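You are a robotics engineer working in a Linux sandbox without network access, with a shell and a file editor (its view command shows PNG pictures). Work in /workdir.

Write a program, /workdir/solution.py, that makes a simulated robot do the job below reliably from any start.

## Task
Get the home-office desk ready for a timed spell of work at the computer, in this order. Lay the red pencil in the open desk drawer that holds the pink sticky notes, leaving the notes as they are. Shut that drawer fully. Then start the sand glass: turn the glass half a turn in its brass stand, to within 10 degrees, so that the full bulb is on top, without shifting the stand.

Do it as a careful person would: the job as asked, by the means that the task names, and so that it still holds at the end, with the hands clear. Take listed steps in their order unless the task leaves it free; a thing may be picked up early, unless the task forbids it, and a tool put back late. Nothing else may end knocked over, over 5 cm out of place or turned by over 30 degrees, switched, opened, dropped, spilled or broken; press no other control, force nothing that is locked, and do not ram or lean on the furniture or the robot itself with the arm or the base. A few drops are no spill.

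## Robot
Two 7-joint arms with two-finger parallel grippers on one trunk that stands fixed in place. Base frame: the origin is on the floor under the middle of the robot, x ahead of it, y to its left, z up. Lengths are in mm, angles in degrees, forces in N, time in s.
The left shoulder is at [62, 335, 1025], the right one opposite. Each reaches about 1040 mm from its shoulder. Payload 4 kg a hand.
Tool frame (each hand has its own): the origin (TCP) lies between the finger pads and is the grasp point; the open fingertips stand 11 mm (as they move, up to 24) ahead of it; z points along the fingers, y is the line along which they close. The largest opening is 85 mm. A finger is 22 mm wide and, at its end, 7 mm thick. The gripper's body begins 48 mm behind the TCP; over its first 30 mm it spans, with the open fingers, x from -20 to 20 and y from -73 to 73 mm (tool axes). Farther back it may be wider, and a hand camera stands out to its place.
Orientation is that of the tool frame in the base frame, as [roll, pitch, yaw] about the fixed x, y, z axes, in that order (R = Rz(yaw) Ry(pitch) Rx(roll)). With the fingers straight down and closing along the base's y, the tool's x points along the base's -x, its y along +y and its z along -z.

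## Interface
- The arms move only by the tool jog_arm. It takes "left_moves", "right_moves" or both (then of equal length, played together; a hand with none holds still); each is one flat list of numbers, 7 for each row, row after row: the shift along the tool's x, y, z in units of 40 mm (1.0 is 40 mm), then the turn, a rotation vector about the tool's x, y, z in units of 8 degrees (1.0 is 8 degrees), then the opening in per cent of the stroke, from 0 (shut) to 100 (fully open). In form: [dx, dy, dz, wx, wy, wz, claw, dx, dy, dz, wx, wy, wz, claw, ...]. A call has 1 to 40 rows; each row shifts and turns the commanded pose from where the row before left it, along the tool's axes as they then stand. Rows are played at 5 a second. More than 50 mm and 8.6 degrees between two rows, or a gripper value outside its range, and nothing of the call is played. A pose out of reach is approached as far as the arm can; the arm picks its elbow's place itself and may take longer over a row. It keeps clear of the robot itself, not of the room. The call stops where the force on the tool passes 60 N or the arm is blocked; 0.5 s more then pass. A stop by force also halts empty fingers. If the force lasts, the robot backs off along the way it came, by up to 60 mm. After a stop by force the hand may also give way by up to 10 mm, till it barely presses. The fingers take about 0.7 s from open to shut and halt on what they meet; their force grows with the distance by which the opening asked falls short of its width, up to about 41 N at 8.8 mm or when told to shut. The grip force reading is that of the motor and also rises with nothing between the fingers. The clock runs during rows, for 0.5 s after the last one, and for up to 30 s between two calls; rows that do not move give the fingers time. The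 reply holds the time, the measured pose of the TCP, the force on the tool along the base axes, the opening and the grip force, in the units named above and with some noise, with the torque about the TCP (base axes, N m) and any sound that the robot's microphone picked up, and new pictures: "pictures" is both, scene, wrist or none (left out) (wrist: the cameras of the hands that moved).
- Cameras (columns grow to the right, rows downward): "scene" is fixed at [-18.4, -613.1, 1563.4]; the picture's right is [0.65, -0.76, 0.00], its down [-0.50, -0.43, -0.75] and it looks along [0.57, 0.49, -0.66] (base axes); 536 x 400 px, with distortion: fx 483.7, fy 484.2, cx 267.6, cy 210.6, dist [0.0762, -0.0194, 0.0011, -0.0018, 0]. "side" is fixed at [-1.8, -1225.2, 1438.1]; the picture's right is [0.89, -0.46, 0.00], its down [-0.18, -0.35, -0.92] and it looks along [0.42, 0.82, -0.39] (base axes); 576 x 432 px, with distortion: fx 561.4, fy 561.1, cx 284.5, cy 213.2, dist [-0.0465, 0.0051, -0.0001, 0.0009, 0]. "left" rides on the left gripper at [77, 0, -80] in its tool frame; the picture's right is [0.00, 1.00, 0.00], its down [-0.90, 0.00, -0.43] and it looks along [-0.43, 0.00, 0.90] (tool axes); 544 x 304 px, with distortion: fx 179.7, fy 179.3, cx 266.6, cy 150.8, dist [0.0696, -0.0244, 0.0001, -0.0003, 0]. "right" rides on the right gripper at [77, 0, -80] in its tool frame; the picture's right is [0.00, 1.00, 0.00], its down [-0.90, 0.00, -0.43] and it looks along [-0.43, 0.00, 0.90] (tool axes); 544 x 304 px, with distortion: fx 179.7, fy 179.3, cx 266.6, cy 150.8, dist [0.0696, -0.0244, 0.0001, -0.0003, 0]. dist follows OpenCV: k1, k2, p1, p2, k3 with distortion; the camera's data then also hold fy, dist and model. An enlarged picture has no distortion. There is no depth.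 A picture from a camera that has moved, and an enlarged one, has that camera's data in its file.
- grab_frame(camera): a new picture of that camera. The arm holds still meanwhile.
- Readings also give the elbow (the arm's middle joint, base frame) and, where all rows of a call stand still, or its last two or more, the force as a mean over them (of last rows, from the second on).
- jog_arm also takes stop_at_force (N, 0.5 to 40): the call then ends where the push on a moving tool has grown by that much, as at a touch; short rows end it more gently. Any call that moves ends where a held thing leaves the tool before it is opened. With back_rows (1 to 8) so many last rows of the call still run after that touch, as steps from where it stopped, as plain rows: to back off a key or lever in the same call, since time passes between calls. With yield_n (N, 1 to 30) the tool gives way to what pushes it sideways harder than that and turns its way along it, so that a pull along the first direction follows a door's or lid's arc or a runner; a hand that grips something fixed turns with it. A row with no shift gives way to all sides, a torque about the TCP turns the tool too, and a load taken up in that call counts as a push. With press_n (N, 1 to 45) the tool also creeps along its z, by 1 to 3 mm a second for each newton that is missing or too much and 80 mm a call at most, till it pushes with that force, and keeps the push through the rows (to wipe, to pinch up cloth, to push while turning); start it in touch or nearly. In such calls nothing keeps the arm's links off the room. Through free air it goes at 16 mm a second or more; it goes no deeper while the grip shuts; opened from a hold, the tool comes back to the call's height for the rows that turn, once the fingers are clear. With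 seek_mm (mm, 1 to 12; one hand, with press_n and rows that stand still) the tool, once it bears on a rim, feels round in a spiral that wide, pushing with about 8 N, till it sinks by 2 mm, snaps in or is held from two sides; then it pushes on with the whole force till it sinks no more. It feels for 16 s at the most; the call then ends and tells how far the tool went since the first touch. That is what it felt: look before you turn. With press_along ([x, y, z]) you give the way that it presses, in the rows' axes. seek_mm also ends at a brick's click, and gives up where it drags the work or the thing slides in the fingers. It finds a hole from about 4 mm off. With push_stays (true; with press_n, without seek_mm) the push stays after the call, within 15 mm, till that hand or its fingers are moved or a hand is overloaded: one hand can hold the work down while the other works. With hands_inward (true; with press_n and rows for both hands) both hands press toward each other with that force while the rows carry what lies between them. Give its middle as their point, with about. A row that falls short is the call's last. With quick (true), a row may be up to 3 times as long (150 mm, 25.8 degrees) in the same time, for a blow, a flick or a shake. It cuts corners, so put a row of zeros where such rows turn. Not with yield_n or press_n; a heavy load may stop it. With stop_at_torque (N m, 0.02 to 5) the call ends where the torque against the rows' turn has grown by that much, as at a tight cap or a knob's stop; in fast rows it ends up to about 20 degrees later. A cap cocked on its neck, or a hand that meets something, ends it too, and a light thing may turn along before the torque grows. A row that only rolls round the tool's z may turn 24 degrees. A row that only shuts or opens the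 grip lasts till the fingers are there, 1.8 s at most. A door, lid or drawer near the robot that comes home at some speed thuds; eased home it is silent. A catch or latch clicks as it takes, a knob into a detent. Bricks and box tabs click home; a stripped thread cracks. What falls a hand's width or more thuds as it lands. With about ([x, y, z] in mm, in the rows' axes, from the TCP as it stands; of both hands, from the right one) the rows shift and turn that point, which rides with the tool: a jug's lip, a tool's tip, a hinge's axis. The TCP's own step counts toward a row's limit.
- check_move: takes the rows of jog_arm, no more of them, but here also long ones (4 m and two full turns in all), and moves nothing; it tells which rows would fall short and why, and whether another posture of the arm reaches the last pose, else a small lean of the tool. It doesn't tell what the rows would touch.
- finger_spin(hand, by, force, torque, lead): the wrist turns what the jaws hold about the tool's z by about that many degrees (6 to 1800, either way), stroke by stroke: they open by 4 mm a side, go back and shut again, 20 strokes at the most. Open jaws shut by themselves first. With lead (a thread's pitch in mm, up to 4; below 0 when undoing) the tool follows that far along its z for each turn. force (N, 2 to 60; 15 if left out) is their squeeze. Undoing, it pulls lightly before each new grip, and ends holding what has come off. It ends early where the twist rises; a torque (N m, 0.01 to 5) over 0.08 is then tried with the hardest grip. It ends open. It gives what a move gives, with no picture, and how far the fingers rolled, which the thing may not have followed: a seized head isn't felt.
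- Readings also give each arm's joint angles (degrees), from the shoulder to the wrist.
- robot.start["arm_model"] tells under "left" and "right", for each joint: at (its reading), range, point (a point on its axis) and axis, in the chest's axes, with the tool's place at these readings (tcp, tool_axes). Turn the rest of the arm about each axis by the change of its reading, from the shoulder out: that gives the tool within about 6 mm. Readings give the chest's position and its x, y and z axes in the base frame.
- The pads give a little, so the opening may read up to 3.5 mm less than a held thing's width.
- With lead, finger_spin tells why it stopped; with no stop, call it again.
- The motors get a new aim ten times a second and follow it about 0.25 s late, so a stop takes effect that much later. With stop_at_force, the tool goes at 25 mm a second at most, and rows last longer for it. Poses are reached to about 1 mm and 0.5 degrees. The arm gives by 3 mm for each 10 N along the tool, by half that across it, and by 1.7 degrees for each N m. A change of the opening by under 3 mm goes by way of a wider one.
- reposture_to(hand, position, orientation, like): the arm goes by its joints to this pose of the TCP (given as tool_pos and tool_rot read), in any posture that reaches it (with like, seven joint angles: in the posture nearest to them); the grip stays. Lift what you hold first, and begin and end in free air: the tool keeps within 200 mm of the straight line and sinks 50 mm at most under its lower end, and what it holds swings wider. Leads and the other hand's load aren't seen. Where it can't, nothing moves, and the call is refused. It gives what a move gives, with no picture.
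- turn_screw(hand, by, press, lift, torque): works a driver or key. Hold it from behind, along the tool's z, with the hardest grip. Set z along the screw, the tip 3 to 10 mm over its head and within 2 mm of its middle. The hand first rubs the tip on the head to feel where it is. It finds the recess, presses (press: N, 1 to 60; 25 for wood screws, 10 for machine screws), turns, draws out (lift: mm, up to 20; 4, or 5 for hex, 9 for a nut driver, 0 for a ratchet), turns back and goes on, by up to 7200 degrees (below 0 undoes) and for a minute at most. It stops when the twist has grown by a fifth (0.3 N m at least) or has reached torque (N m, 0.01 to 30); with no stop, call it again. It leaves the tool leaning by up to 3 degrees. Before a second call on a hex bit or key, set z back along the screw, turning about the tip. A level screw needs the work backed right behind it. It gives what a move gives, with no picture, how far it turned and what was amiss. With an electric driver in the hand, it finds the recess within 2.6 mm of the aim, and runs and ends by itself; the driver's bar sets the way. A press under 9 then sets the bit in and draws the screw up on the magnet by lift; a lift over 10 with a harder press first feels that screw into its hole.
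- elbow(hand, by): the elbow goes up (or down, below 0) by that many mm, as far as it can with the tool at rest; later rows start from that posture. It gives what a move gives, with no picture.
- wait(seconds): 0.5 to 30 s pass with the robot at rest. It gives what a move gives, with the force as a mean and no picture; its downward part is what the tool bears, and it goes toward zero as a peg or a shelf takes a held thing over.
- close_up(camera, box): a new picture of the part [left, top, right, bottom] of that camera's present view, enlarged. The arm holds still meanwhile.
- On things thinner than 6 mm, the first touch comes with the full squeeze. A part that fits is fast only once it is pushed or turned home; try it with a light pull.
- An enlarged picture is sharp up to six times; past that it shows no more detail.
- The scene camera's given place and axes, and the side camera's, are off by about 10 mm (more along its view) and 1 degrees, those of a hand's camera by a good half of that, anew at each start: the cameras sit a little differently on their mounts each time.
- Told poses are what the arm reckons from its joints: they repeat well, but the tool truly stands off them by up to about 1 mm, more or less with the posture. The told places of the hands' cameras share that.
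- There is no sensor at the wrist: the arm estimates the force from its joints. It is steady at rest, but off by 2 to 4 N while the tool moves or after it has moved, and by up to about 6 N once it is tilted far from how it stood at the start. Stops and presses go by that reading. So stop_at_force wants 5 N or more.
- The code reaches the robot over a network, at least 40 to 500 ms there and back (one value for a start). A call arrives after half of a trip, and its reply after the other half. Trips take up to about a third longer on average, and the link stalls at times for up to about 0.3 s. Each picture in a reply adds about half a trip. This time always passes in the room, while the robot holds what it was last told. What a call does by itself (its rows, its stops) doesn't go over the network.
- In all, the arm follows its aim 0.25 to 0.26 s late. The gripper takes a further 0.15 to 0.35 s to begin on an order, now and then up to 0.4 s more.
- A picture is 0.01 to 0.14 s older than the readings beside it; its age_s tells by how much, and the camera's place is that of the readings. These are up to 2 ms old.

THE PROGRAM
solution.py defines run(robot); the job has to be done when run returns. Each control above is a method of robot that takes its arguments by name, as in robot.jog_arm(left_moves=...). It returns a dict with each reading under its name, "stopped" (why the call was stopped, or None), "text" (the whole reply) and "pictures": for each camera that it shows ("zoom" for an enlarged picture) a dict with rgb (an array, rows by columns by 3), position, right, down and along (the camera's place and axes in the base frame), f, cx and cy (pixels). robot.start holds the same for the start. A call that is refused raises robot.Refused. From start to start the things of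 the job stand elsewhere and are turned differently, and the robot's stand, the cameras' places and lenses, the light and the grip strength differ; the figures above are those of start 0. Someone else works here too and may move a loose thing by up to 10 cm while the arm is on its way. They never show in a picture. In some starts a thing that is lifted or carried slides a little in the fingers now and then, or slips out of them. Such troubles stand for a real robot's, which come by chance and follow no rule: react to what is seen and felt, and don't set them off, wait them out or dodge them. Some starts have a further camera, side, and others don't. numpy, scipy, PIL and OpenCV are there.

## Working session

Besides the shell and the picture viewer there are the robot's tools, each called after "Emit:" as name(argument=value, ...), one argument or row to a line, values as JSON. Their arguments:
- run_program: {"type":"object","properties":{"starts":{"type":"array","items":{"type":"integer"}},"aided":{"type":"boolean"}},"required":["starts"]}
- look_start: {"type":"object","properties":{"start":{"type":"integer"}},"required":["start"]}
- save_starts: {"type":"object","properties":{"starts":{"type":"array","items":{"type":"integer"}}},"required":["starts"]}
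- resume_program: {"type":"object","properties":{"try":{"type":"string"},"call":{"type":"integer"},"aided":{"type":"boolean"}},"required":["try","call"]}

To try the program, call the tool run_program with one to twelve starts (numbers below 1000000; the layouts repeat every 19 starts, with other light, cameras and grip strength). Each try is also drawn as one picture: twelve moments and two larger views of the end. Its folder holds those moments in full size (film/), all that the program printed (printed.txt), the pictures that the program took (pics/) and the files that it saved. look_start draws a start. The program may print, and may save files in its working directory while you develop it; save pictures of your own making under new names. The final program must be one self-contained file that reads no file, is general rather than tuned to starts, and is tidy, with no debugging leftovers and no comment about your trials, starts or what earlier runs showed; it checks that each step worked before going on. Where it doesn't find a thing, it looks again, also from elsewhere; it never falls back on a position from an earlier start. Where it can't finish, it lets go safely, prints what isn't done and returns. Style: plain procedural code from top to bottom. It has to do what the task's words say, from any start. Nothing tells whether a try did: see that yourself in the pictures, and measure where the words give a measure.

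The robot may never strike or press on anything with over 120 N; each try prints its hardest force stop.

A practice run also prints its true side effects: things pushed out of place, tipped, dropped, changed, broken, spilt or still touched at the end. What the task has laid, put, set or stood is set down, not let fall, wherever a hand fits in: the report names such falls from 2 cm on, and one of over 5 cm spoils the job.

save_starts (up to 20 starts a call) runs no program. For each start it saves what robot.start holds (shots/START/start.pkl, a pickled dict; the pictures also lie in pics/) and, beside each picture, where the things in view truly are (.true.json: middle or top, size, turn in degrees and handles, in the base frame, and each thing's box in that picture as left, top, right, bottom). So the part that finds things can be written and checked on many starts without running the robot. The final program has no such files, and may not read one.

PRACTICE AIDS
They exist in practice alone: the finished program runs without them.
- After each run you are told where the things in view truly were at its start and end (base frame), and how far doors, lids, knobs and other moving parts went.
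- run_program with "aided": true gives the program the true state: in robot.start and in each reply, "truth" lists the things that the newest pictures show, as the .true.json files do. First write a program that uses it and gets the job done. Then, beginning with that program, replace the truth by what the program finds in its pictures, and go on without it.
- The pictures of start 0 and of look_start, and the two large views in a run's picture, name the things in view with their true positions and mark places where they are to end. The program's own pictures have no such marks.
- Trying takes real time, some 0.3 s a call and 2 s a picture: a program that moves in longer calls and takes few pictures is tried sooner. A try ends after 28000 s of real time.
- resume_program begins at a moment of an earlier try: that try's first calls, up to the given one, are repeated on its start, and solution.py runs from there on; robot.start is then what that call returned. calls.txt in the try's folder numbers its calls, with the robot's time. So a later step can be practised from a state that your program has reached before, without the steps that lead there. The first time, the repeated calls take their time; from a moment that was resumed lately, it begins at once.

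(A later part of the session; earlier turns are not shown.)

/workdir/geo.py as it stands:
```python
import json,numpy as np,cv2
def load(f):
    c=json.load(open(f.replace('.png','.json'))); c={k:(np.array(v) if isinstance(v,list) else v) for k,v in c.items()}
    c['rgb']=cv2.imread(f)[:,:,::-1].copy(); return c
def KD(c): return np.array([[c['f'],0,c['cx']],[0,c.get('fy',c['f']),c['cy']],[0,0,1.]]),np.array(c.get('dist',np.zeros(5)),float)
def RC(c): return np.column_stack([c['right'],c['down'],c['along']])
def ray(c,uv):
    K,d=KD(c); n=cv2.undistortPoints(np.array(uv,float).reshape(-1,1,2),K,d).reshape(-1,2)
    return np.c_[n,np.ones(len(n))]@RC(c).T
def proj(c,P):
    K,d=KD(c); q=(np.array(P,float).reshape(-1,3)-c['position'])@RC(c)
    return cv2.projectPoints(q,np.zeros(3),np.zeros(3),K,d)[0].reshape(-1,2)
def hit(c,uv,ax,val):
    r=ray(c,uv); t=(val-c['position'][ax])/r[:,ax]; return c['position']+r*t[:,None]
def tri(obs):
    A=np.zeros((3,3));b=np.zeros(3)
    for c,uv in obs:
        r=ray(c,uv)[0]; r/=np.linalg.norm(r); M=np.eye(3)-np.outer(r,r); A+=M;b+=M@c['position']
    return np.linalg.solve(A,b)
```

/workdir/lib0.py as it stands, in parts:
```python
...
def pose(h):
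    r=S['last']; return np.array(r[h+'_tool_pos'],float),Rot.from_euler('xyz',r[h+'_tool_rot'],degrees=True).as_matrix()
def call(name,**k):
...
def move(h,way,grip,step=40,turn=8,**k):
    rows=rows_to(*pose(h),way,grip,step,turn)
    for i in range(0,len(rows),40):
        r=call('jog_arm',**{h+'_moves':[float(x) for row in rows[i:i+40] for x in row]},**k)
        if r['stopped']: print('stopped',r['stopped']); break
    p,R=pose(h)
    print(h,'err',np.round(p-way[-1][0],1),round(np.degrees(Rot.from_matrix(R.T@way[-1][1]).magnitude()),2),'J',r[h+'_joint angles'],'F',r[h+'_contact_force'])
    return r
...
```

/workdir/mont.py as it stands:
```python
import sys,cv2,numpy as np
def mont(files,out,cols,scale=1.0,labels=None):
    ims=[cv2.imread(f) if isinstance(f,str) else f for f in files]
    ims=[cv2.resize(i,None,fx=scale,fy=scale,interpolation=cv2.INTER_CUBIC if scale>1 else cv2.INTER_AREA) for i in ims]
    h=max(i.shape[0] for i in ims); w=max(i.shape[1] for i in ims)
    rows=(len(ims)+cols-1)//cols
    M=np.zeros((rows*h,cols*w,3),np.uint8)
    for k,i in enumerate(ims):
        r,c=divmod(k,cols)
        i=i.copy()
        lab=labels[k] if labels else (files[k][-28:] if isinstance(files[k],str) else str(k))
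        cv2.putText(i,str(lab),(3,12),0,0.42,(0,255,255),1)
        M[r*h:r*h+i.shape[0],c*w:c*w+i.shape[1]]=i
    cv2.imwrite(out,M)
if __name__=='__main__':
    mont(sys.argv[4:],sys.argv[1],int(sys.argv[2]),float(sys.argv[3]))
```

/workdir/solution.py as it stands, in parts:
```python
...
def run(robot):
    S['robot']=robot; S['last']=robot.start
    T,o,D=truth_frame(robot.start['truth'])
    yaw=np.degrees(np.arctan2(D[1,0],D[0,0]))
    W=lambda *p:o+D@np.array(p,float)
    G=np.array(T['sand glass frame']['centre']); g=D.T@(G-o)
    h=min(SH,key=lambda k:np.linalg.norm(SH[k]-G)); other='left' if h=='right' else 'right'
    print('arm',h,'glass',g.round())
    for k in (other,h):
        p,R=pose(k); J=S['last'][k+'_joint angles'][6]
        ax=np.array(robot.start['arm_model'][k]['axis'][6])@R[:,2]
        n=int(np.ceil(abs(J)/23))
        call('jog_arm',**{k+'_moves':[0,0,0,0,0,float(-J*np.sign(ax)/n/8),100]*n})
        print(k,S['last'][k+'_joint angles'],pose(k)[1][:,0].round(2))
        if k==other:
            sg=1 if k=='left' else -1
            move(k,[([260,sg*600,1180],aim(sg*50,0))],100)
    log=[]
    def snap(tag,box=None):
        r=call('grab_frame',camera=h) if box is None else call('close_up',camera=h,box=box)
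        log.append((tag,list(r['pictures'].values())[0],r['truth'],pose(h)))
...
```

View /workdir/v/a.png

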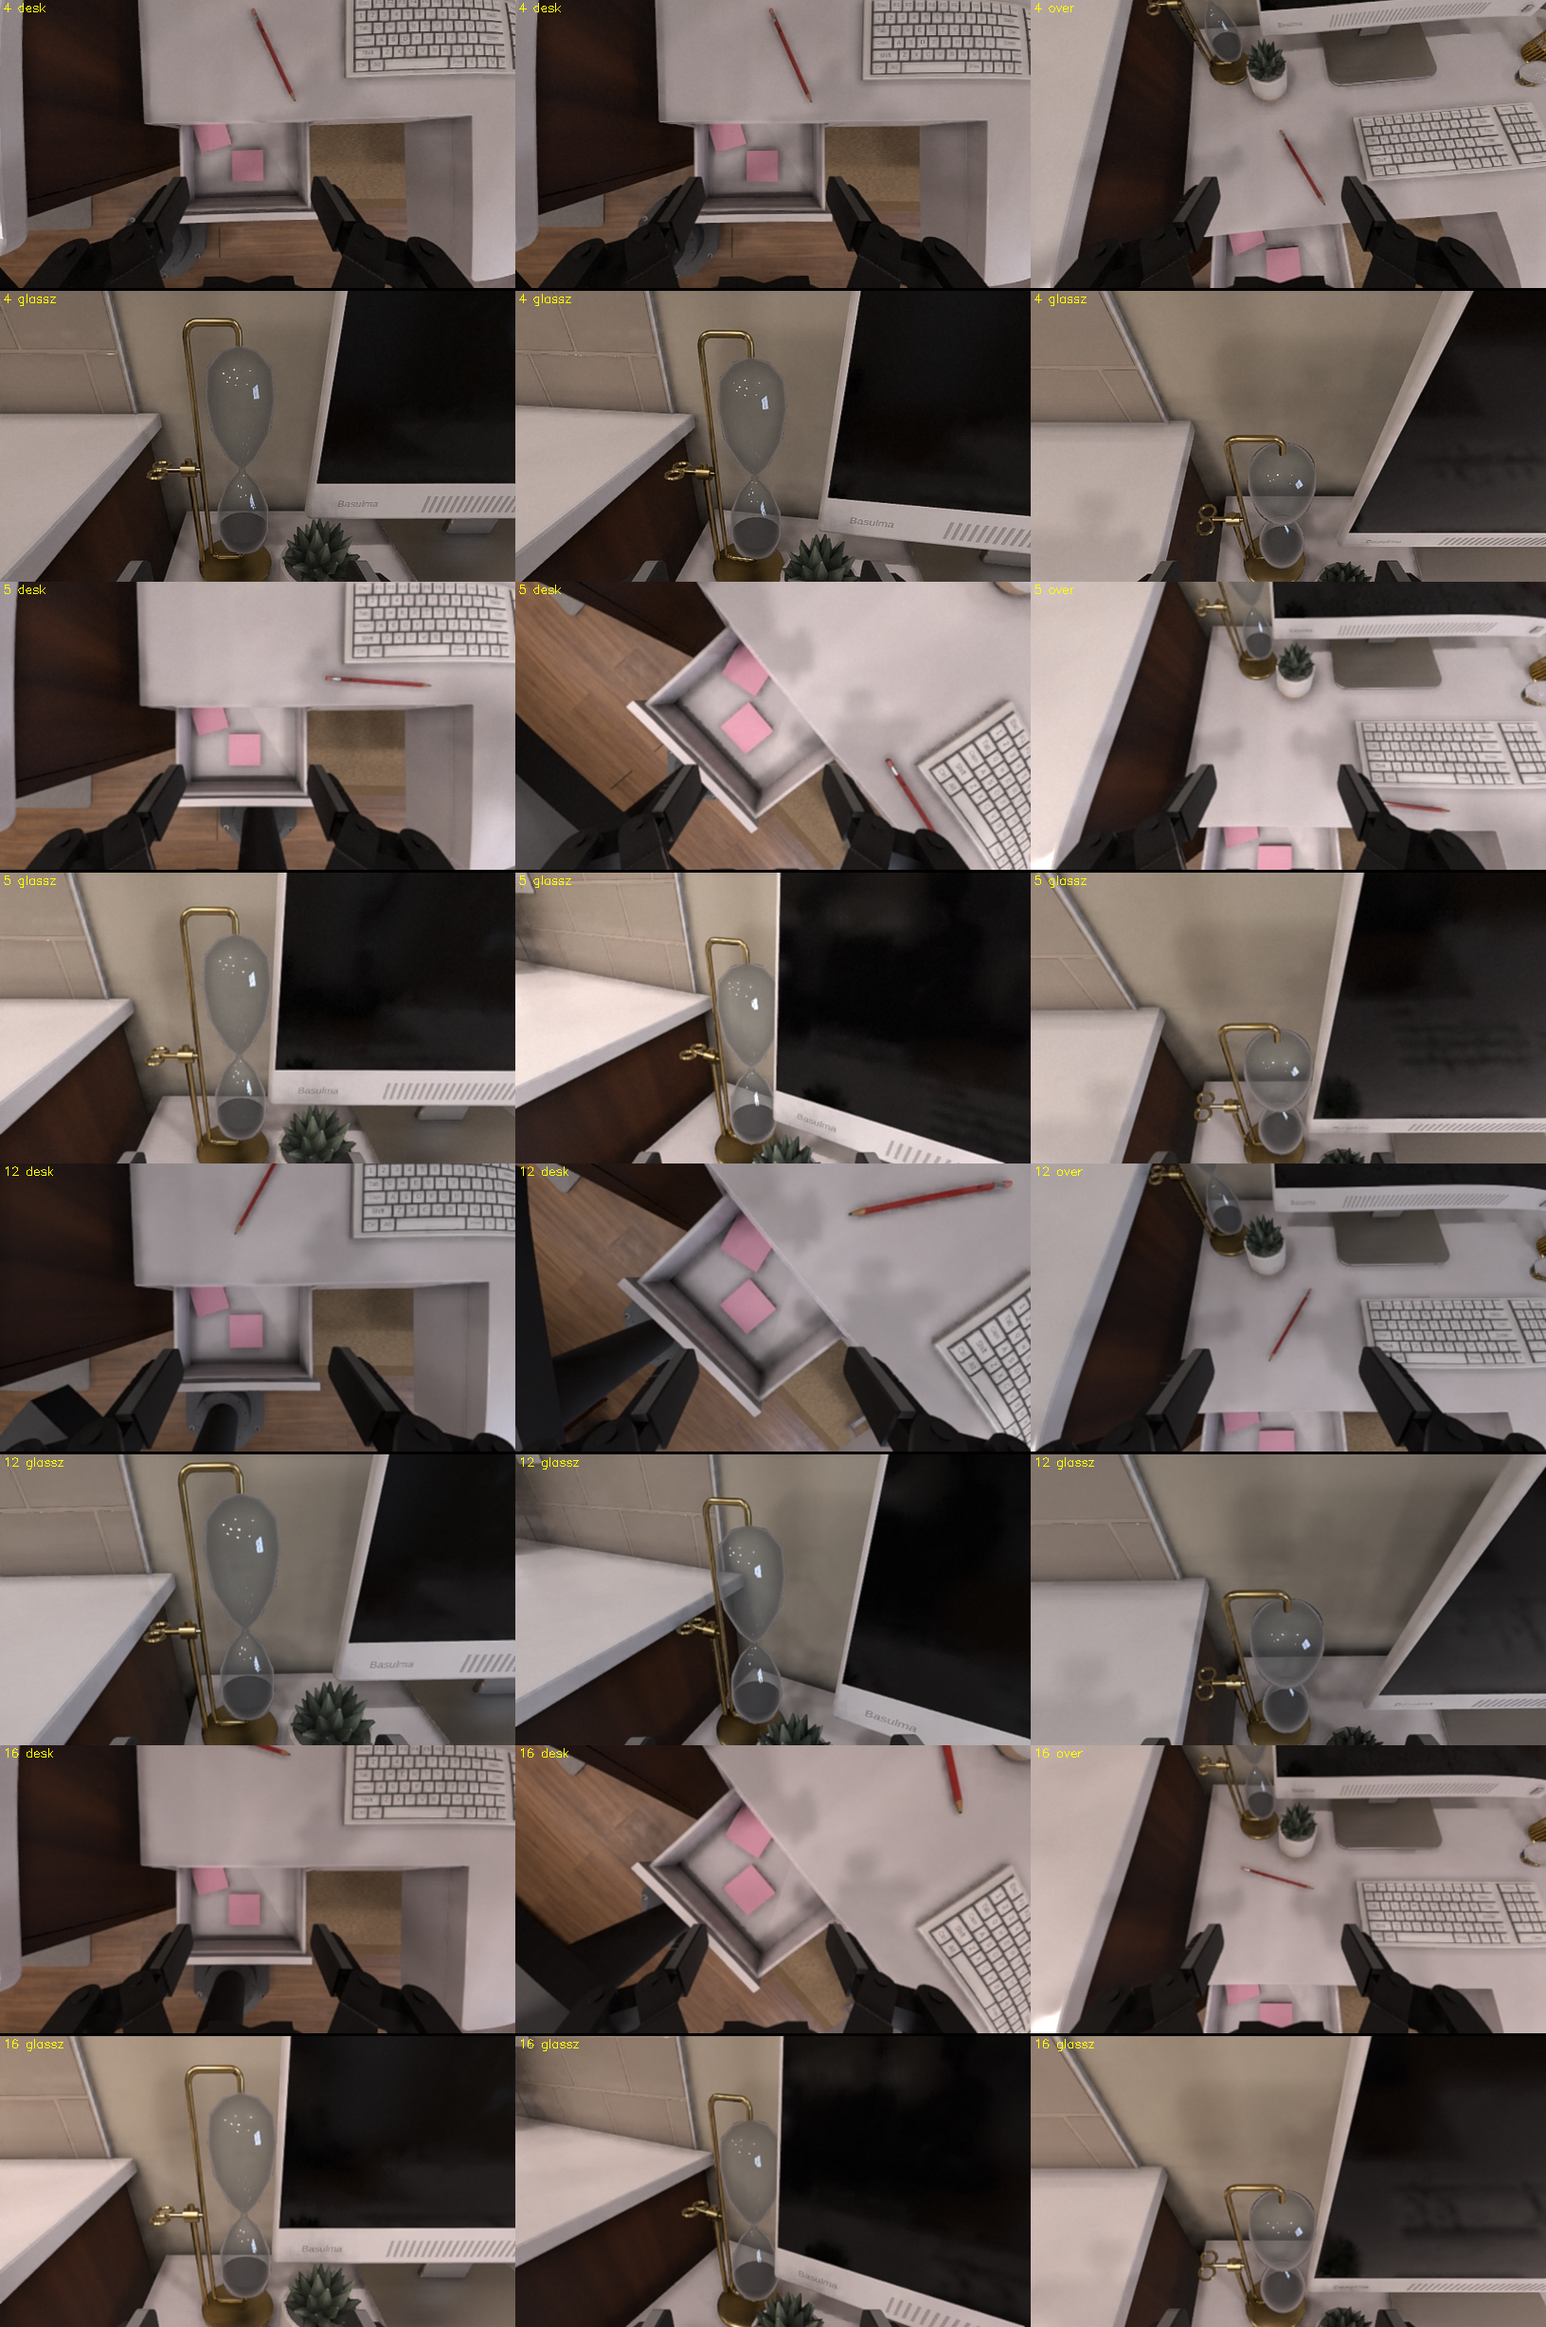

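```bash
cd /workdir; cat > fitdims.py <<'E'
import pickle,numpy as np,cv2,sys
from scipy.optimize import least_squares
from scipy.spatial.transform import Rotation as Rot
from scipy.ndimage import map_coordinates,gaussian_filter
from mont import mont
np.set_printoptions(precision=2,suppress=True,linewidth=160)
def project(v,P,m):
    q=(P-v['p'])@v['R']; q=(q-m[:3])@Rot.from_rotvec(np.radians(m[3:])).as_matrix()
    z=np.maximum(q[:,2],1e-3); x,y=q[:,0]/z,q[:,1]/z; k1,k2,p1,p2,_=v['dist']; r=np.minimum(x*x+y*y,3.2)
    k=1+k1*r+k2*r*r
    return np.c_[v['cx']+v['f']*(x*k+2*p1*x*y+p2*(r+2*x*x)),v['cy']+v['fy']*(y*k+p1*(r+2*y*y)+2*p2*x*y)],x,y
names=dict(xe=38,yl=175,xf=-160,zf=718,yw=130,zw=700,yp=143,yc=189,zc=885,zct=910,yr=43,zt=125,zp=895,ypost=55,xpost=5)
def edges(d):
    E=[((d['xe'],170,750),(d['xe'],140,750),(-1,0,0),'s'),((d['xe'],-150,750),(d['xe'],-380,750),(-1,0,0),'s'),
       ((45,d['yl'],750),(330,d['yl'],750),(0,1,0),'s'),
       ((d['xf'],-135,d['zf']),(d['xf'],135,d['zf']),(-1,0,0),'s'),
       ((-135,d['yw'],d['zw']),(20,d['yw'],d['zw']),(0,1,0),'s'),((-135,-d['yw'],d['zw']),(20,-d['yw'],d['zw']),(0,-1,0),'s'),
       ((-156,d['yp'],d['zf']),(-146,d['yp'],d['zf']),(0,1,0),'s'),((-156,-d['yp'],d['zf']),(-146,-d['yp'],d['zf']),(0,-1,0),'s'),
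       ((-60,d['yc'],d['zc']),(330,d['yc'],d['zc']),(0,0,-1),'s'),((-60,d['yc'],d['zct']),(330,d['yc'],d['zct']),(0,-1,0),'s')]
    return E
NS=[4,20,24,24,14,14,3,3,24,24]
def pts(d):
    P=[];T=[];N=[];I=[]
    for i,((a,b,n,_),k) in enumerate(zip(edges(d),NS)):
        a,b=np.array(a,float),np.array(b,float)
        P.append(np.linspace(a,b,k));T+=[(b-a)/np.linalg.norm(b-a)]*k;N+=[n]*k;I+=[i]*k
    return np.vstack(P),np.array(T),np.array(N,float),np.array(I)
def gpts(d,g):
    segs=[((0,d['yr'],15),(0,d['yr'],112),20),((0,9,d['zt']),(0,35,d['zt']),8),((0,d['yr'],-15),(0,d['yr'],-70),8),((0,64,0),(0,76,0),4),((0,0,113),(0,0,117),2)]
    P=[];T=[]
    for a,b,k in segs:
        a,b=np.array(a,float),np.array(b,float);P.append(np.linspace(a,b,k));T+=[(b-a)/np.linalg.norm(b-a)]*k
    return np.vstack(P)+[g[0],g[1],d['zp']],np.array(T)
data=[]
for f in sys.argv[1:]:
    o,D,g,h,log=pickle.load(open(f,'rb')); V=[]
    for tag,c,*_ in log:
        if tag=='glass': tag='gw'
        rgb=c['rgb'].astype(np.float32)
        V.append(dict(tag=tag,p=D.T@(c['position']-o),R=D.T@np.column_stack([c['right'],c['down'],c['along']]),f=c['f'],fy=c.get('fy',c['f']),cx=c['cx'],cy=c['cy'],dist=c.get('dist',np.zeros(5)),rgb=c['rgb'],
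          gray=gaussian_filter(rgb.mean(2),0.7),brass=gaussian_filter((rgb[...,1]-rgb[...,2])/(rgb[...,1]+rgb[...,2]+30),0.7)))
    data.append((g,V))
x0=np.r_[list(names.values()),np.zeros(6*len(data))].astype(float); x=x0.copy(); nd=len(names)
for reach in (8,5,3,2):
    d=dict(zip(names,x)); obs=[]
    for s,(g,V) in enumerate(data):
        m=x[nd+6*s:nd+6*s+6]
        for v in V:
            if v['tag']=='glassz':
                P,T=gpts(d,g); uv,_,_=project(v,P,m); t=project(v,P+T,m)[0]-uv; n=np.c_[-t[:,1],t[:,0]]; n/=np.linalg.norm(n,axis=1)[:,None]
                w=3.5*v['f']/((P-v['p'])@v['R'][:,2]); ks=np.arange(-reach*1.5,reach*1.5+.1,.25)
                def S(off): q=uv[:,None]+n[:,None]*(ks[None,:]+off[:,None])[...,None]; return map_coordinates(v['brass'],[q[...,1],q[...,0]],order=1)
                r=sum(S(w*a) for a in(-.6,-.3,0,.3,.6))/5-(S(w*1.3)+S(-w*1.3))/2
                k=r.argmax(1); ok=(r.max(1)>0.04)&(k>0)&(k<len(ks)-1)&(uv[:,1]>5)
                obs.append((s,v,'g',ok,(uv+n*ks[k][:,None])[ok],n[ok]))
            elif v['tag']!='gw':
                P,T,N,I=pts(d); uv,X,Y=project(v,P,m); t=project(v,P+T,m)[0]-uv; n=np.c_[-t[:,1],t[:,0]]; n/=np.linalg.norm(n,axis=1)[:,None]+1e-9
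                n*=np.sign(((project(v,P+N,m)[0]-uv)*n).sum(1))[:,None]
                vis=(((v['p']-P)*N).sum(1)<-10)&~((I==8)&(v['p'][1]>170))&(uv[:,0]>10)&(uv[:,0]<534)&(uv[:,1]>10)&(Y<0.72)&~((Y>0.12)&(abs(X)>0.3))&(X*X+Y*Y<2.2)
                ks=np.arange(-reach,reach+.1,.25)
                def S(off): q=uv[:,None]+n[:,None]*(ks[None,:]+off)[...,None]; return map_coordinates(v['gray'],[q[...,1],q[...,0]],order=1)
                r=S(-.7)-S(.7); k=r.argmax(1); ok=vis&(r.max(1)>8)&(k>0)&(k<len(ks)-1)
                obs.append((s,v,'d',ok,(uv+n*ks[k][:,None])[ok],n[ok]))
    def res(x):
        d=dict(zip(names,x)); P=pts(d)[0]; out=[]
        for s,v,kind,ok,q,n in obs:
            Q=P if kind=='d' else gpts(d,data[s][0])[0]
            out.append(((project(v,Q[ok],x[nd+6*s:nd+6*s+6])[0]-q)*n).sum(1))
        sig=np.r_[np.ones(nd)*20,np.tile([5,5,5,.6,.6,.6],len(data))]
        return np.r_[np.concatenate(out)/0.5,(x-x0)/sig]
    r=least_squares(res,x,loss='soft_l1',max_nfev=12); x=r.x
    print(reach,np.median(abs(r.fun))*.5,{k:round(v,1) for k,v in zip(names,x)})
print(x[nd:].reshape(-1,6))
ims=[]
d=dict(zip(names,x))
for s,v,kind,ok,q,n in obs:
    if s!=1: continue
    im=cv2.resize(v['rgb'][:,:,::-1],None,fx=1.5,fy=1.5); Q=pts(d)[0] if kind=='d' else gpts(d,data[s][0])[0]
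    for u,k in zip(project(v,Q,x[nd+6*s:nd+6*s+6])[0],ok): cv2.circle(im,tuple(int(a) for a in np.clip(u*1.5+.75,-99,9999)),1,(0,255,0) if k else (0,0,255),-1)
    ims.append(im)
mont(ims[:6],'v/a.png',2)
pickle.dump(x[nd:].reshape(-1,6),open('mounts.pkl','wb'))
E
time python3 fitdims.py runs/005_start*/log.pkl
```

```text
8 0.6896815043501123 {'xe': np.float64(38.0), 'yl': np.float64(174.8), 'xf': np.float64(-161.2), 'zf': np.float64(718.4), 'yw': np.float64(132.3), 'zw': np.float64(701.0), 'yp': np.float64(142.5), 'yc': np.float64(189.1), 'zc': np.float64(885.1), 'zct': np.float64(910.0), 'yr': np.float64(42.4), 'zt': np.float64(126.1), 'zp': np.float64(896.1), 'ypost': np.float64(55.0), 'xpost': np.float64(5.0)}
5 0.28227363554575424 {'xe': np.float64(38.0), 'yl': np.float64(176.3), 'xf': np.float64(-166.5), 'zf': np.float64(714.8), 'yw': np.float64(135.2), 'zw': np.float64(702.2), 'yp': np.float64(144.1), 'yc': np.float64(189.1), 'zc': np.float64(885.1), 'zct': np.float64(910.0), 'yr': np.float64(42.2), 'zt': np.float64(129.5), 'zp': np.float64(895.6), 'ypost': np.float64(55.0), 'xpost': np.float64(5.0)}
3 0.2635835589040154 {'xe': np.float64(38.0), 'yl': np.float64(176.9), 'xf': np.float64(-167.8), 'zf': np.float64(713.8), 'yw': np.float64(135.8), 'zw': np.float64(702.3), 'yp': np.float64(145.4), 'yc': np.float64(189.0), 'zc': np.float64(885.0), 'zct': np.float64(910.0), 'yr': np.float64(42.1), 'zt': np.float64(130.3), 'zp': np.float64(895.4), 'ypost': np.float64(55.0), 'xpost': np.float64(5.0)}
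2 0.24900604353111477 {'xe': np.float64(38.0), 'yl': np.float64(176.9), 'xf': np.float64(-168.1), 'zf': np.float64(713.3), 'yw': np.float64(135.8), 'zw': np.float64(702.3), 'yp': np.float64(145.7), 'yc': np.float64(189.0), 'zc': np.float64(885.0), 'zct': np.float64(910.0), 'yr': np.float64(42.2), 'zt': np.float64(130.1), 'zp': np.float64(895.5), 'ypost': np.float64(55.0), 'xpost': np.float64(5.0)}
[[-2.19  0.38 13.9  -0.19  0.12  0.79]
 [-1.92  2.39 -7.19 -0.28 -0.03  0.24]
 [ 0.88 -5.37 -8.03 -1.08 -0.   -0.06]
 [ 0.44  1.36 -4.5   0.25  0.64  0.09]
 [ 3.16 -4.38 -5.12  0.24  0.12 -0.18]]
real	0m9.234s
user	0m11.419s
sys	0m0.276s
```

View /workdir/v/a.png

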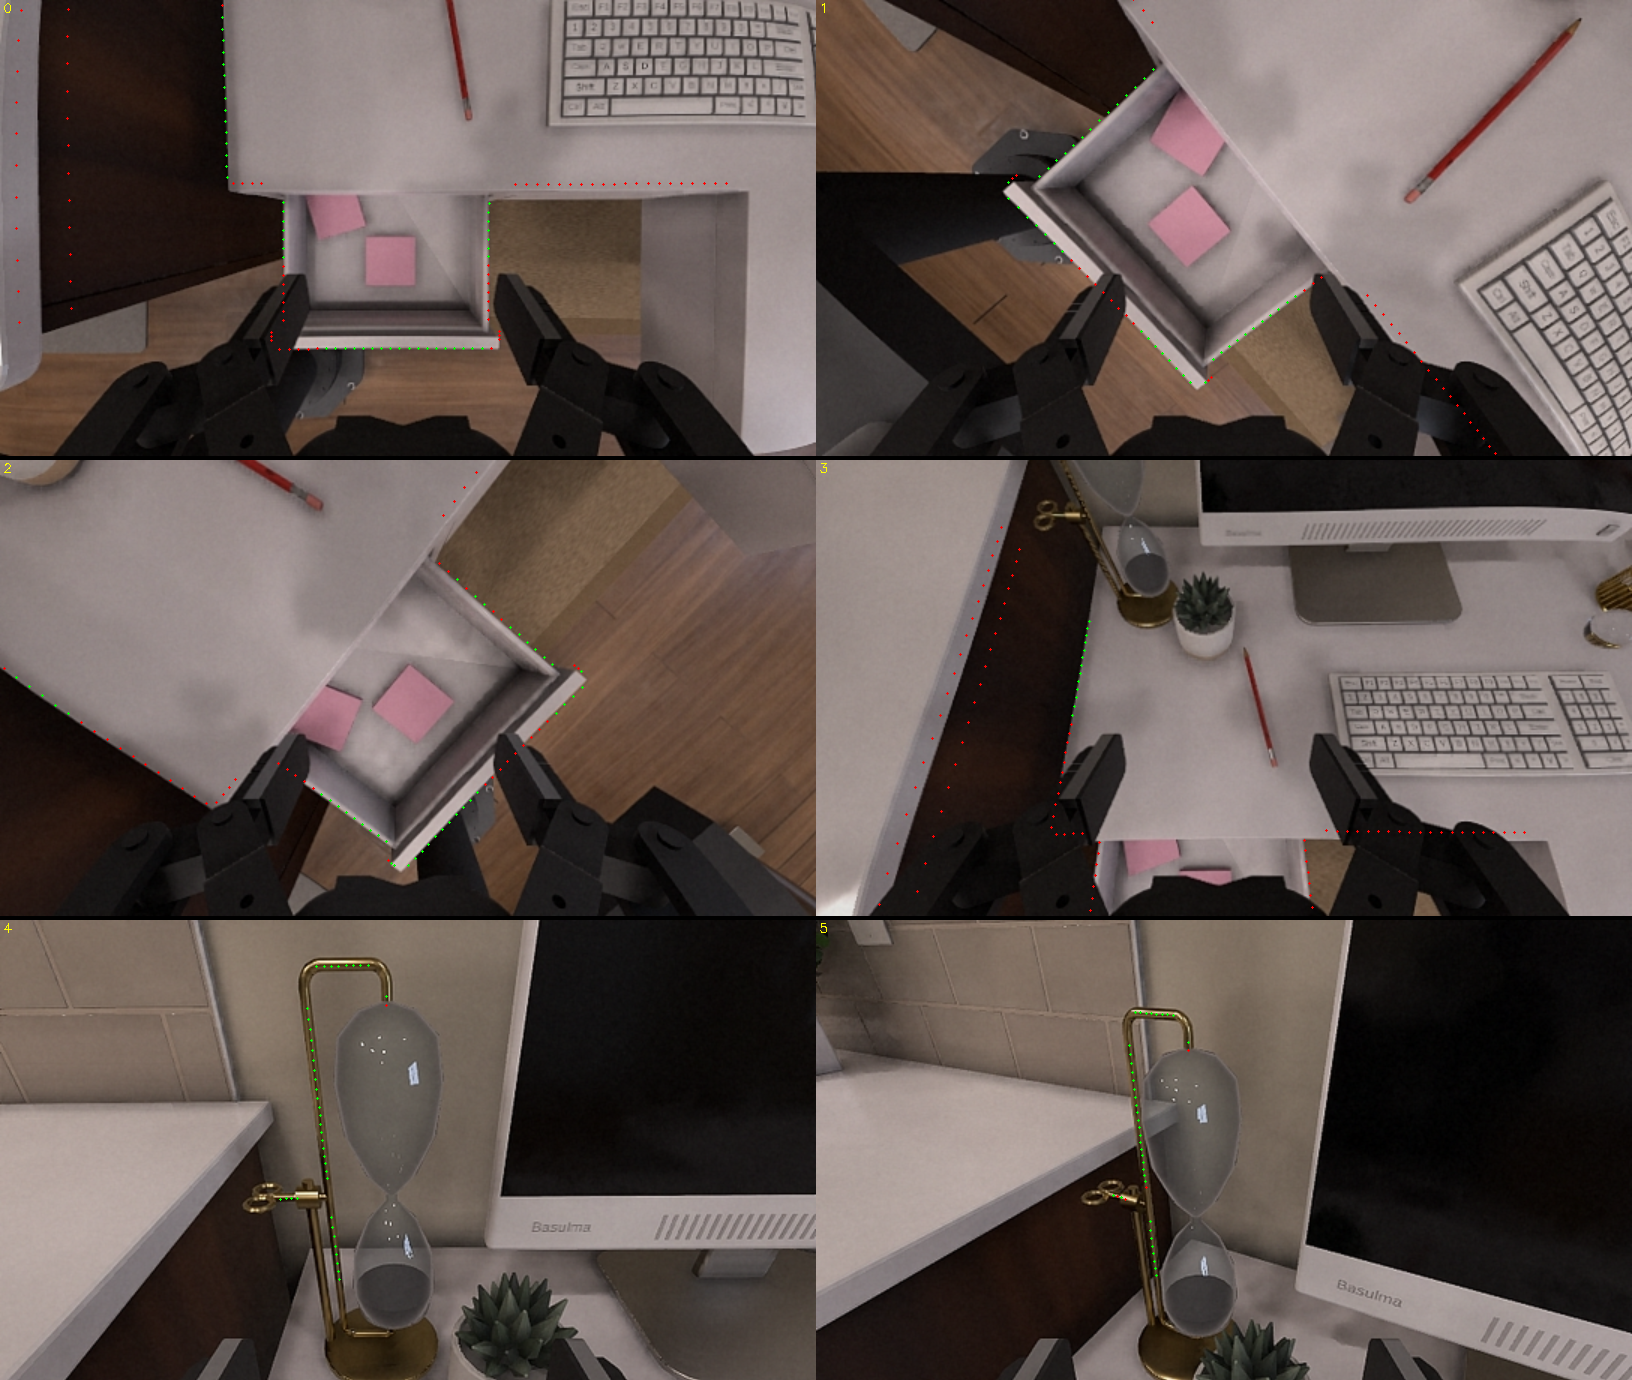

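```bash
cd /workdir; sed -i "s/^names=.*/names=dict(xe=29,yl=177,xf=-168,zf=714,yw=135,zw=702,yp=146,yc=203,zc=895,zct=915,yr=42,zt=130,zp=895)/; s/elif v\['tag'\]!='gw':/else:/; s/round(v,1) for/float(round(v,1)) for/; s/((-60,d\['yc'\],d\['zc'\]),(330/((-60,d['yc'],d['zc']),(300/" fitdims.py; python3 fitdims.py runs/005_start*/log.pkl
python3 - <<'E'
import pickle,numpy as np,cv2
from scipy.spatial.transform import Rotation as Rot
from mont import mont
from geo import *
M=pickle.load(open('mounts.pkl','rb'))
def cam(c,o,D,m):
    c=dict(c); R=D.T@RC(c); c['position']=D.T@(c['position']-o)+R@m[:3]; R=R@Rot.from_rotvec(np.radians(m[3:])).as_matrix()
    c['right'],c['down'],c['along']=R.T; return c
o,D,g,h,log=pickle.load(open('runs/005_start15/log.pkl','rb')); m=M[1]
def rect(c,f,a,b,s):
    A,B=np.meshgrid(np.arange(a[0],a[1],np.sign(a[1]-a[0])/s),np.arange(b[0],b[1],np.sign(b[1]-b[0])/s))
    uv=proj(c,f(A.ravel(),B.ravel())).astype(np.float32).reshape(*A.shape,2)
    im=cv2.remap(c['rgb'][:,:,::-1].copy(),uv[...,0],uv[...,1],cv2.INTER_CUBIC)
    st=20 if s>2 else 50
    for t in range(int(min(a)//st*st),int(max(a)),st):
        x=int(abs(t-a[0])*s); cv2.line(im,(x,0),(x,12),(0,255,255)); cv2.putText(im,str(t),(x-10,24),0,.35,(0,255,255))
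        for u in range(int(min(b)//st*st),int(max(b)),st): cv2.circle(im,(x,int(abs(u-b[0])*s)),1,(0,255,255),-1)
    for t in range(int(min(b)//st*st),int(max(b)),st):
        y=int(abs(t-b[0])*s); cv2.putText(im,str(t),(2,y+4),0,.35,(0,255,255))
    return im
c=cam(log[5][1],o,D,m)
i1=rect(c,lambda y,z:np.c_[0*y+g[0],g[1]+y,895+z],(120,-80),(140,-160),3)
c=cam(log[3][1],o,D,m)
i2=rect(c,lambda y,x:np.c_[x,y,0*x+755],(250,-450),(550,-200),1.2)
cv2.imwrite('v/b.png',np.hstack([i1,i2[:900]]))
E
```

```text
8 0.6848442725219335 {'xe': 29.0, 'yl': 176.1, 'xf': -167.0, 'zf': 713.3, 'yw': 134.3, 'zw': 701.8, 'yp': 145.7, 'yc': 202.4, 'zc': 894.2, 'zct': 915.0, 'yr': 42.5, 'zt': 128.9, 'zp': 894.2}
5 0.2674167082455157 {'xe': 29.0, 'yl': 176.8, 'xf': -167.4, 'zf': 714.1, 'yw': 136.2, 'zw': 701.2, 'yp': 144.7, 'yc': 199.5, 'zc': 893.3, 'zct': 915.0, 'yr': 42.1, 'zt': 129.7, 'zp': 896.1}
3 0.2592339797962462 {'xe': 29.0, 'yl': 177.0, 'xf': -168.1, 'zf': 713.7, 'yw': 135.8, 'zw': 702.6, 'yp': 145.6, 'yc': 198.6, 'zc': 893.7, 'zct': 930.4, 'yr': 42.2, 'zt': 130.2, 'zp': 895.5}
2 0.24978047659169203 {'xe': 29.0, 'yl': 177.0, 'xf': -168.1, 'zf': 713.7, 'yw': 135.9, 'zw': 702.5, 'yp': 145.6, 'yc': 198.6, 'zc': 893.7, 'zct': 929.6, 'yr': 42.2, 'zt': 130.2, 'zp': 895.5}
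[[-2.3   0.21 13.63 -0.23  0.15  0.8 ]
 [-1.89  3.73 -7.94 -0.08 -0.02  0.29]
 [ 0.8  -5.36 -8.4  -1.07  0.02 -0.08]
 [ 0.45  1.06 -4.78  0.2   0.65  0.06]
 [ 3.24 -4.37 -5.61  0.23  0.1  -0.14]]
```

View /workdir/v/b.png

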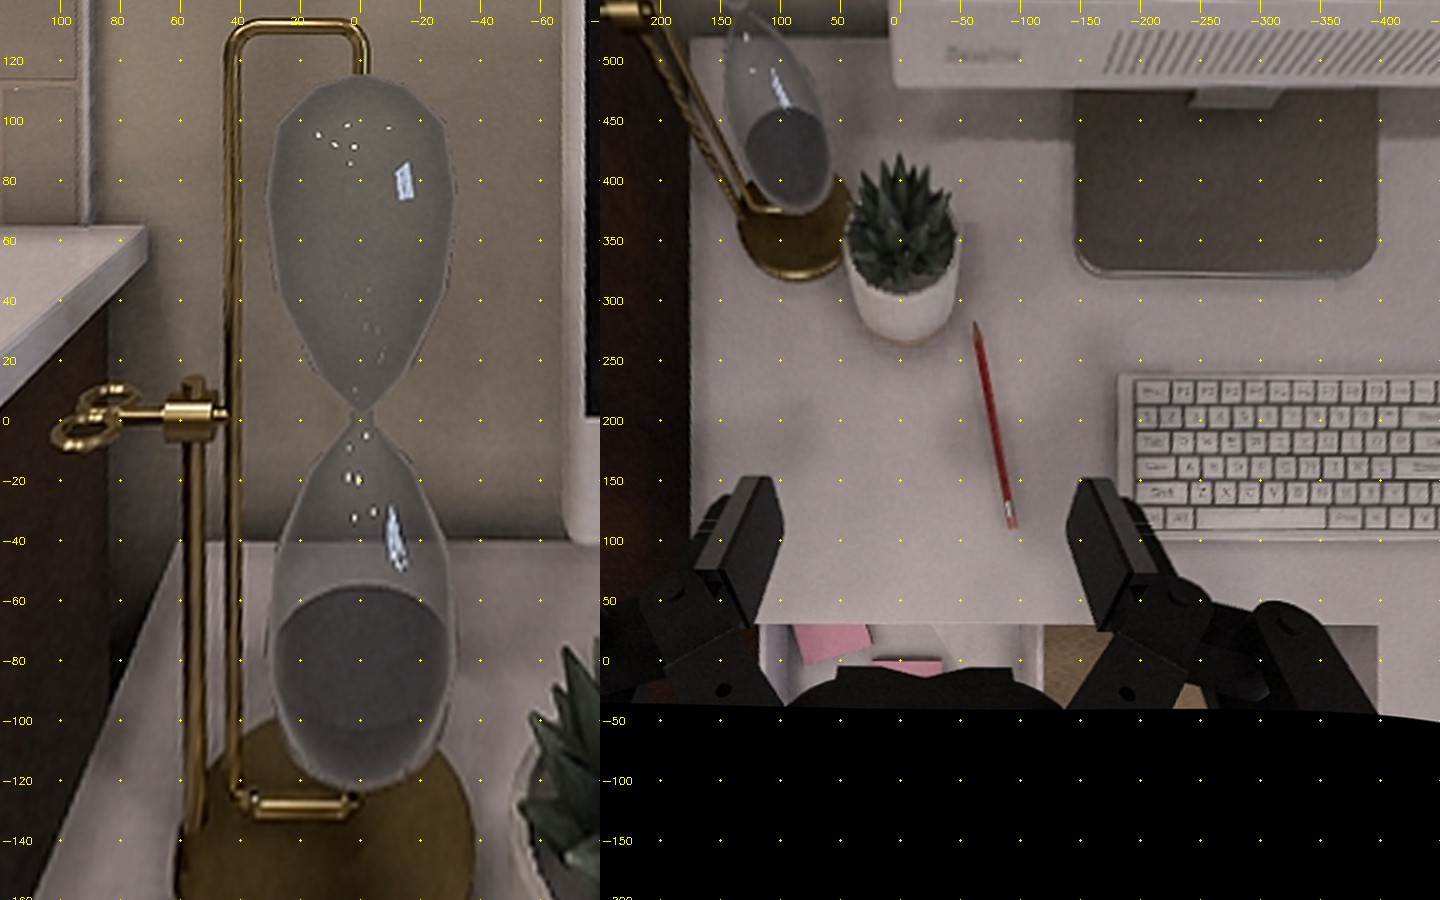

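```bash
cd /workdir; cat > src.py <<'E'
"""Lay the red pencil in the open drawer, shut the drawer, turn the sand glass.

The work is planned in the desk frame, which is found anew from the pictures: its origin is on
the floor under the desk's front edge at the middle of the drawer, x runs into the desk, y to
the left and z up. Lengths are in mm, angles in degrees. A pose is a pair (TCP, tool axes).
One arm does the whole job while the other waits aside.
"""
from itertools import product

import cv2
import numpy as np
from scipy.ndimage import gaussian_filter, map_coordinates
from scipy.optimize import least_squares
from scipy.spatial.transform import Rotation

# The furniture and the things.
DESK_TOP = 750.0
DRAWER_FLOOR = 637.0
PAD_TOP = 647.0
PAD_SIDE = 76.0
PENCIL_LENGTH = 172.0
PENCIL_RED = 139.0      # length of its red part
PENCIL_RADIUS = 4.0
AXLE_HEIGHT = 895.0     # of the sand glass
BAR_REACH = 130.0       # from the axle to the cross bars at the ends of the glass's frame
ROD_SIDE = 42.2         # from the glass to the long rod of its frame, along the axle
ROD_RADIUS = 2.8
BULB_REACH = 77.0       # from the axle to the widest part of a bulb
BULB_RADIUS = 30.5
TURN_GOAL = 176.0       # just short of the hinge's end stop, which would rock the stand

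# The hand, in tool axes, and the arm.
STROKE = 85.0
PICK_GAP = 24.0
RELEASE_GAP = 18.0
RAKE_GAP = 50.0
TIP = 24.0
HALF_FINGER = 11.0
CAMERA_PLACE = np.array([77.0, 0.0, -80.0])
CAMERA_ALONG = np.array([-0.43, 0.0, 0.90])
WRIST_BACK = 309.5
WRIST_NEAR, WRIST_FAR = 270.0, 720.0    # usable distances of the wrist from the shoulder

UP = np.array([0.0, 0.0, 1.0])
state = {}


# ---------------------------------------------------------------- frames and poses

def about_z(angle):
    return Rotation.from_euler('z', angle, degrees=True).as_matrix()


def bearing(vector):
    return np.degrees(np.arctan2(vector[1], vector[0]))


def wrapped(angle):
    return (angle + 180) % 360 - 180


def frame_of(desk):
    """Origin and axes, in the base frame, of a desk given as (x, y, yaw, drawer opening)."""
    return np.array([desk[0], desk[1], 0.0]), about_z(desk[2])


def aim(heading, lean, tilt=0.0):
    """Tool axes with the fingers swung from straight down toward a heading by lean, and to its
    left by tilt. The camera is on the upper side."""
    return Rotation.from_euler('ZXY', [heading, 180 + tilt, lean], degrees=True).as_matrix()


def shifted(pose, by):
    return pose[0] + by, pose[1]


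def tool_pose():
    origin, axes = frame_of(state['desk'])
    readings, hand = state['readings'], state['hand']
    turn = Rotation.from_euler('xyz', readings[hand + '_tool_rot'], degrees=True).as_matrix()
    return axes.T @ (np.array(readings[hand + '_tool_pos']) - origin), axes.T @ turn


def finger_gap():
    return state['readings'][state['hand'] + '_finger_gap']


def shoulder_in_base(hand):
    start = state['robot'].start
    return np.array(start['chest position']) + start['arm_model'][hand]['point'][1]


def shoulder(hand=None):
    origin, axes = frame_of(state['desk'])
    return axes.T @ (shoulder_in_base(hand or state['hand']) - origin)


def tip_extent(axes, direction, gap):
    """How far the fingertips stand out from the TCP in a direction."""
    x, y, z = direction @ axes
    return HALF_FINGER * abs(x) + (gap / 2 + 7) * abs(y) + TIP * z


def standing_on(point, level, axes, gap):
    """The pose with the fingertips astride a point and their lowest corner on a level."""
    position = point - axes @ [-4, 0, TIP - 2]
    position[2] = level + tip_extent(axes, -UP, gap)
    return position, axes


def path_through(poses, step=40.0, turn=8.0):
    """The poses in between, no farther apart than step and turn, the first one included."""
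    path = [poses[0]]
    for (start, start_axes), (end, end_axes) in zip(poses, poses[1:]):
        swing = Rotation.from_matrix(start_axes.T @ end_axes).as_rotvec()
        count = int(np.ceil(max(np.linalg.norm(end - start) / step,
                                np.degrees(np.linalg.norm(swing)) / turn, 1)))
        for part in np.arange(1, count + 1) / count:
            path.append((start + part * (end - start),
                         start_axes @ Rotation.from_rotvec(part * swing).as_matrix()))
    return path


# ---------------------------------------------------------------- reach and clearance

def block(x0, x1, y0, y1, top, bottom=0.0):
    """An obstacle as middle, half sizes and the radius by which it is widened sideways."""
    return [(x0 + x1) / 2, (y0 + y1) / 2, (top + bottom) / 2,
            (x1 - x0) / 2, (y1 - y0) / 2, (top - bottom) / 2, 0.0]


def column(x, y, radius, top):
    return block(x, x, y, y, top)[:6] + [radius]


def obstacles():
    front = -state['desk'][3]
    return {
        'desk': block(0, 490, -1400, 177, DESK_TOP, 716),
        'side desk': block(-900, 0, -1400, -398, DESK_TOP),
        'counter top': block(-135, 500, 198, 2500, 925, 893),
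        'cabinet': block(-115, 500, 213, 2500, 893),
        'wall cupboards': block(150, 500, 200, 2500, 2200, 1350),
        'wall': block(495, 600, -1400, 2500, 2500),
        'monitor': block(352, 430, -545, -3, 1200, 830),
        'monitor foot': block(286, 470, -400, -143, 760),
        'keyboard': block(67, 208, -625, -181, 763),
        'drawer front': block(front, front + 19, -146, 146, 714, 600),
        'drawer box front': block(front + 19, front + 28, -136, 136, 703, 600),
        'drawer left': block(front + 19, 0, 122, 136, 703, 600),
        'drawer right': block(front + 19, 0, -136, -122, 703, 600),
        **state['things'],
    }


def hand_outline(gap):
    """Balls (x, y, z, radius) that outline the hand and wrist at an opening."""
    half, knuckle = gap / 2, 62 + 0.16 * gap
    side = [(11, half + 7, 24), (11, half, 24), (8, half + 13, 17), (11, half + 13, 4),
            (13, half + 14, -10), (19, half + 17, -18), (20, 42, -55), (14, knuckle, -80)]
    side += [(14, y, z) for y, z in np.linspace((min(half + 27, 75), -20), (knuckle, -63), 7)]
    balls = [(sx * x, sy * y, z, 0) for x, y, z in side for sx in (-1, 1) for sy in (-1, 1)]
    corners = [*product((66, 88, 99), (-14, 14), (-83, -117)),         # camera
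               *product((40, 78), (-48, 0, 48), (-137, -170)),         # sensor housing
               *product((-31, -55), (-20, 20), (-84, -104, -125))]     # block opposite
    balls += [(*corner, 0) for corner in corners]
    balls += [(0, 0, z, 39) for z in (-118, -135, -155, -175)]
    balls += [(0, 0, z, 48) for z in (-200, -225, -250)]
    balls += [(0, 0, z, 60) for z in (-280, -310)]
    return np.array(balls, float)


def pencil_outline(middle, direction):
    along = np.linspace(-1, 1, 13)[:, None] * (PENCIL_LENGTH / 2 - PENCIL_RADIUS)
    return np.c_[middle + along * direction, np.full(13, PENCIL_RADIUS)]


def distance_to_obstacles(points, radii, skip=()):
    solids = np.array([solid for name, solid in obstacles().items() if not name.startswith(skip)])
    out = np.abs(points[..., None, :] - solids[:, :3]) - solids[:, 3:6]
    across = np.linalg.norm(np.maximum(out[..., :2], 0), axis=-1) - solids[:, 6]
    distance = np.hypot(np.maximum(across, 0), np.maximum(out[..., 2], 0))
    return (distance.min(axis=-1) - radii).min()


def clearance(poses, gap, skip=(), load=None):
    """The least distance to the obstacles that the hand and its load keep along these poses."""
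    balls = hand_outline(gap)
    if load is not None:
        balls = np.vstack([balls, pencil_outline(*load)])
    path = path_through(poses, 12, 6)
    points = np.array([position + balls[:, :3] @ axes.T for position, axes in path])
    return distance_to_obstacles(points, balls[:, 3], skip)


def wrist_offset(pose):
    return pose[0] - WRIST_BACK * pose[1][:, 2] - shoulder()


def stretch(poses):
    return max(np.linalg.norm(wrist_offset(pose)) for pose in poses)


def in_reach(poses):
    return all(WRIST_NEAR < np.linalg.norm(wrist_offset(pose)) < WRIST_FAR for pose in poses)


def merit(poses, room, wanted):
    """Rates a way of working by its clearance, up to the wanted one, and the arm's ease."""
    return min(room, wanted) - 0.08 * max(stretch(poses) - 680, 0)


# ---------------------------------------------------------------- moving

def call(control, **arguments):
    reply = getattr(state['robot'], control)(**arguments)
    state['readings'] = {**state['readings'], **reply}
    if 'truth' in reply and control in ('close_up', 'grab_frame'): state['truth'] = {t['name']: t for t in reply['truth']}  # DBG
    if reply.get('stopped'): print('   stopped', control, reply['stopped'], state['readings'].get(state['hand'] + '_contact_force'))  # DBG
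    return reply


def rows_along(path, gap):
    rows = []
    for (start, axes), (end, end_axes) in zip(path, path[1:]):
        swing = Rotation.from_matrix(axes.T @ end_axes).as_rotvec(degrees=True)
        rows += [*(axes.T @ (end - start) / 40), *(swing / 8), 100 * gap / STROKE]
    return [float(number) for number in rows]


def move(poses, gap, step=40.0, **options):
    """Moves the tool through the poses; returns why it was stopped, if it was."""
    path = path_through([tool_pose(), *poses], step)
    for first in range(0, len(path) - 1, 40):
        rows = rows_along(path[first:first + 41], gap)
        stopped = call('jog_arm', **{state['hand'] + '_moves': rows}, **options)['stopped']
        if stopped:
            return stopped
    if not is_at(poses[-1], 2.0): print('   short by', (tool_pose()[0] - poses[-1][0]).round(1), state['readings'][state['hand'] + '_joint angles'])  # DBG
    if state['readings'][state['hand'] + '_elbow'][2] < 1100: print('   elbow', state['readings'][state['hand'] + '_elbow'])  # DBG
    return None


def is_at(pose, within):
    position, axes = tool_pose()
    swing = np.degrees(Rotation.from_matrix(axes.T @ pose[1]).magnitude())
    return np.linalg.norm(position - pose[0]) < within and swing < within


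def arm_can_follow(poses, gap):
    rows = rows_along(path_through([tool_pose(), *poses], 400, 60), gap)
    return 'fall short' not in call('check_move', **{state['hand'] + '_moves': rows})['text']


def set_fingers(gap):
    move([tool_pose()] * 3, gap)


def raise_elbow():
    try:
        call('elbow', hand=state['hand'], by=300)
    except state['robot'].Refused as refusal:  # DBG
        print('   elbow refused', refusal)  # DBG
    except state['robot'].Refused:
        pass


def travel(goal, gap, load=None, step=40.0):
    """Takes the tool through free air to a pose, over or round whatever is in the way."""
    for _ in range(3):
        here = tool_pose()
        width = max(gap, finger_gap())
        needed = min(20, *(clearance([end], width, load=load) - 2 for end in (here, goal)))
        ways = [[goal]]
        for height, back in product((30, 80, 160, 260), (0, 60, 150)):
            level = min(here[0][2], goal[0][2]) + height
            ways.append([shifted(end, [-back, -back / 3, max(level - end[0][2], 0)])
                         for end in (here, goal)] + [goal])
        way = next((way for way in ways if clearance([here, *way], width, load=load) > needed),
                   None)
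        if way is None:
            raise RuntimeError('there is no clear way for the hand')
        stopped = move(way, gap, step)
        if is_at(goal, 3) or (stopped and load is not None):
            return
        raise_elbow()
    raise RuntimeError('the hand does not get where it should')


def touch_down(pose, gap):
    """Lowers the hand gently toward a pose until it touches; returns how far above it that is."""
    move([shifted(pose, -5 * UP)], gap, step=2, stop_at_force=6)
    return tool_pose()[0][2] - pose[0][2]


def take_posture(hand, direction):
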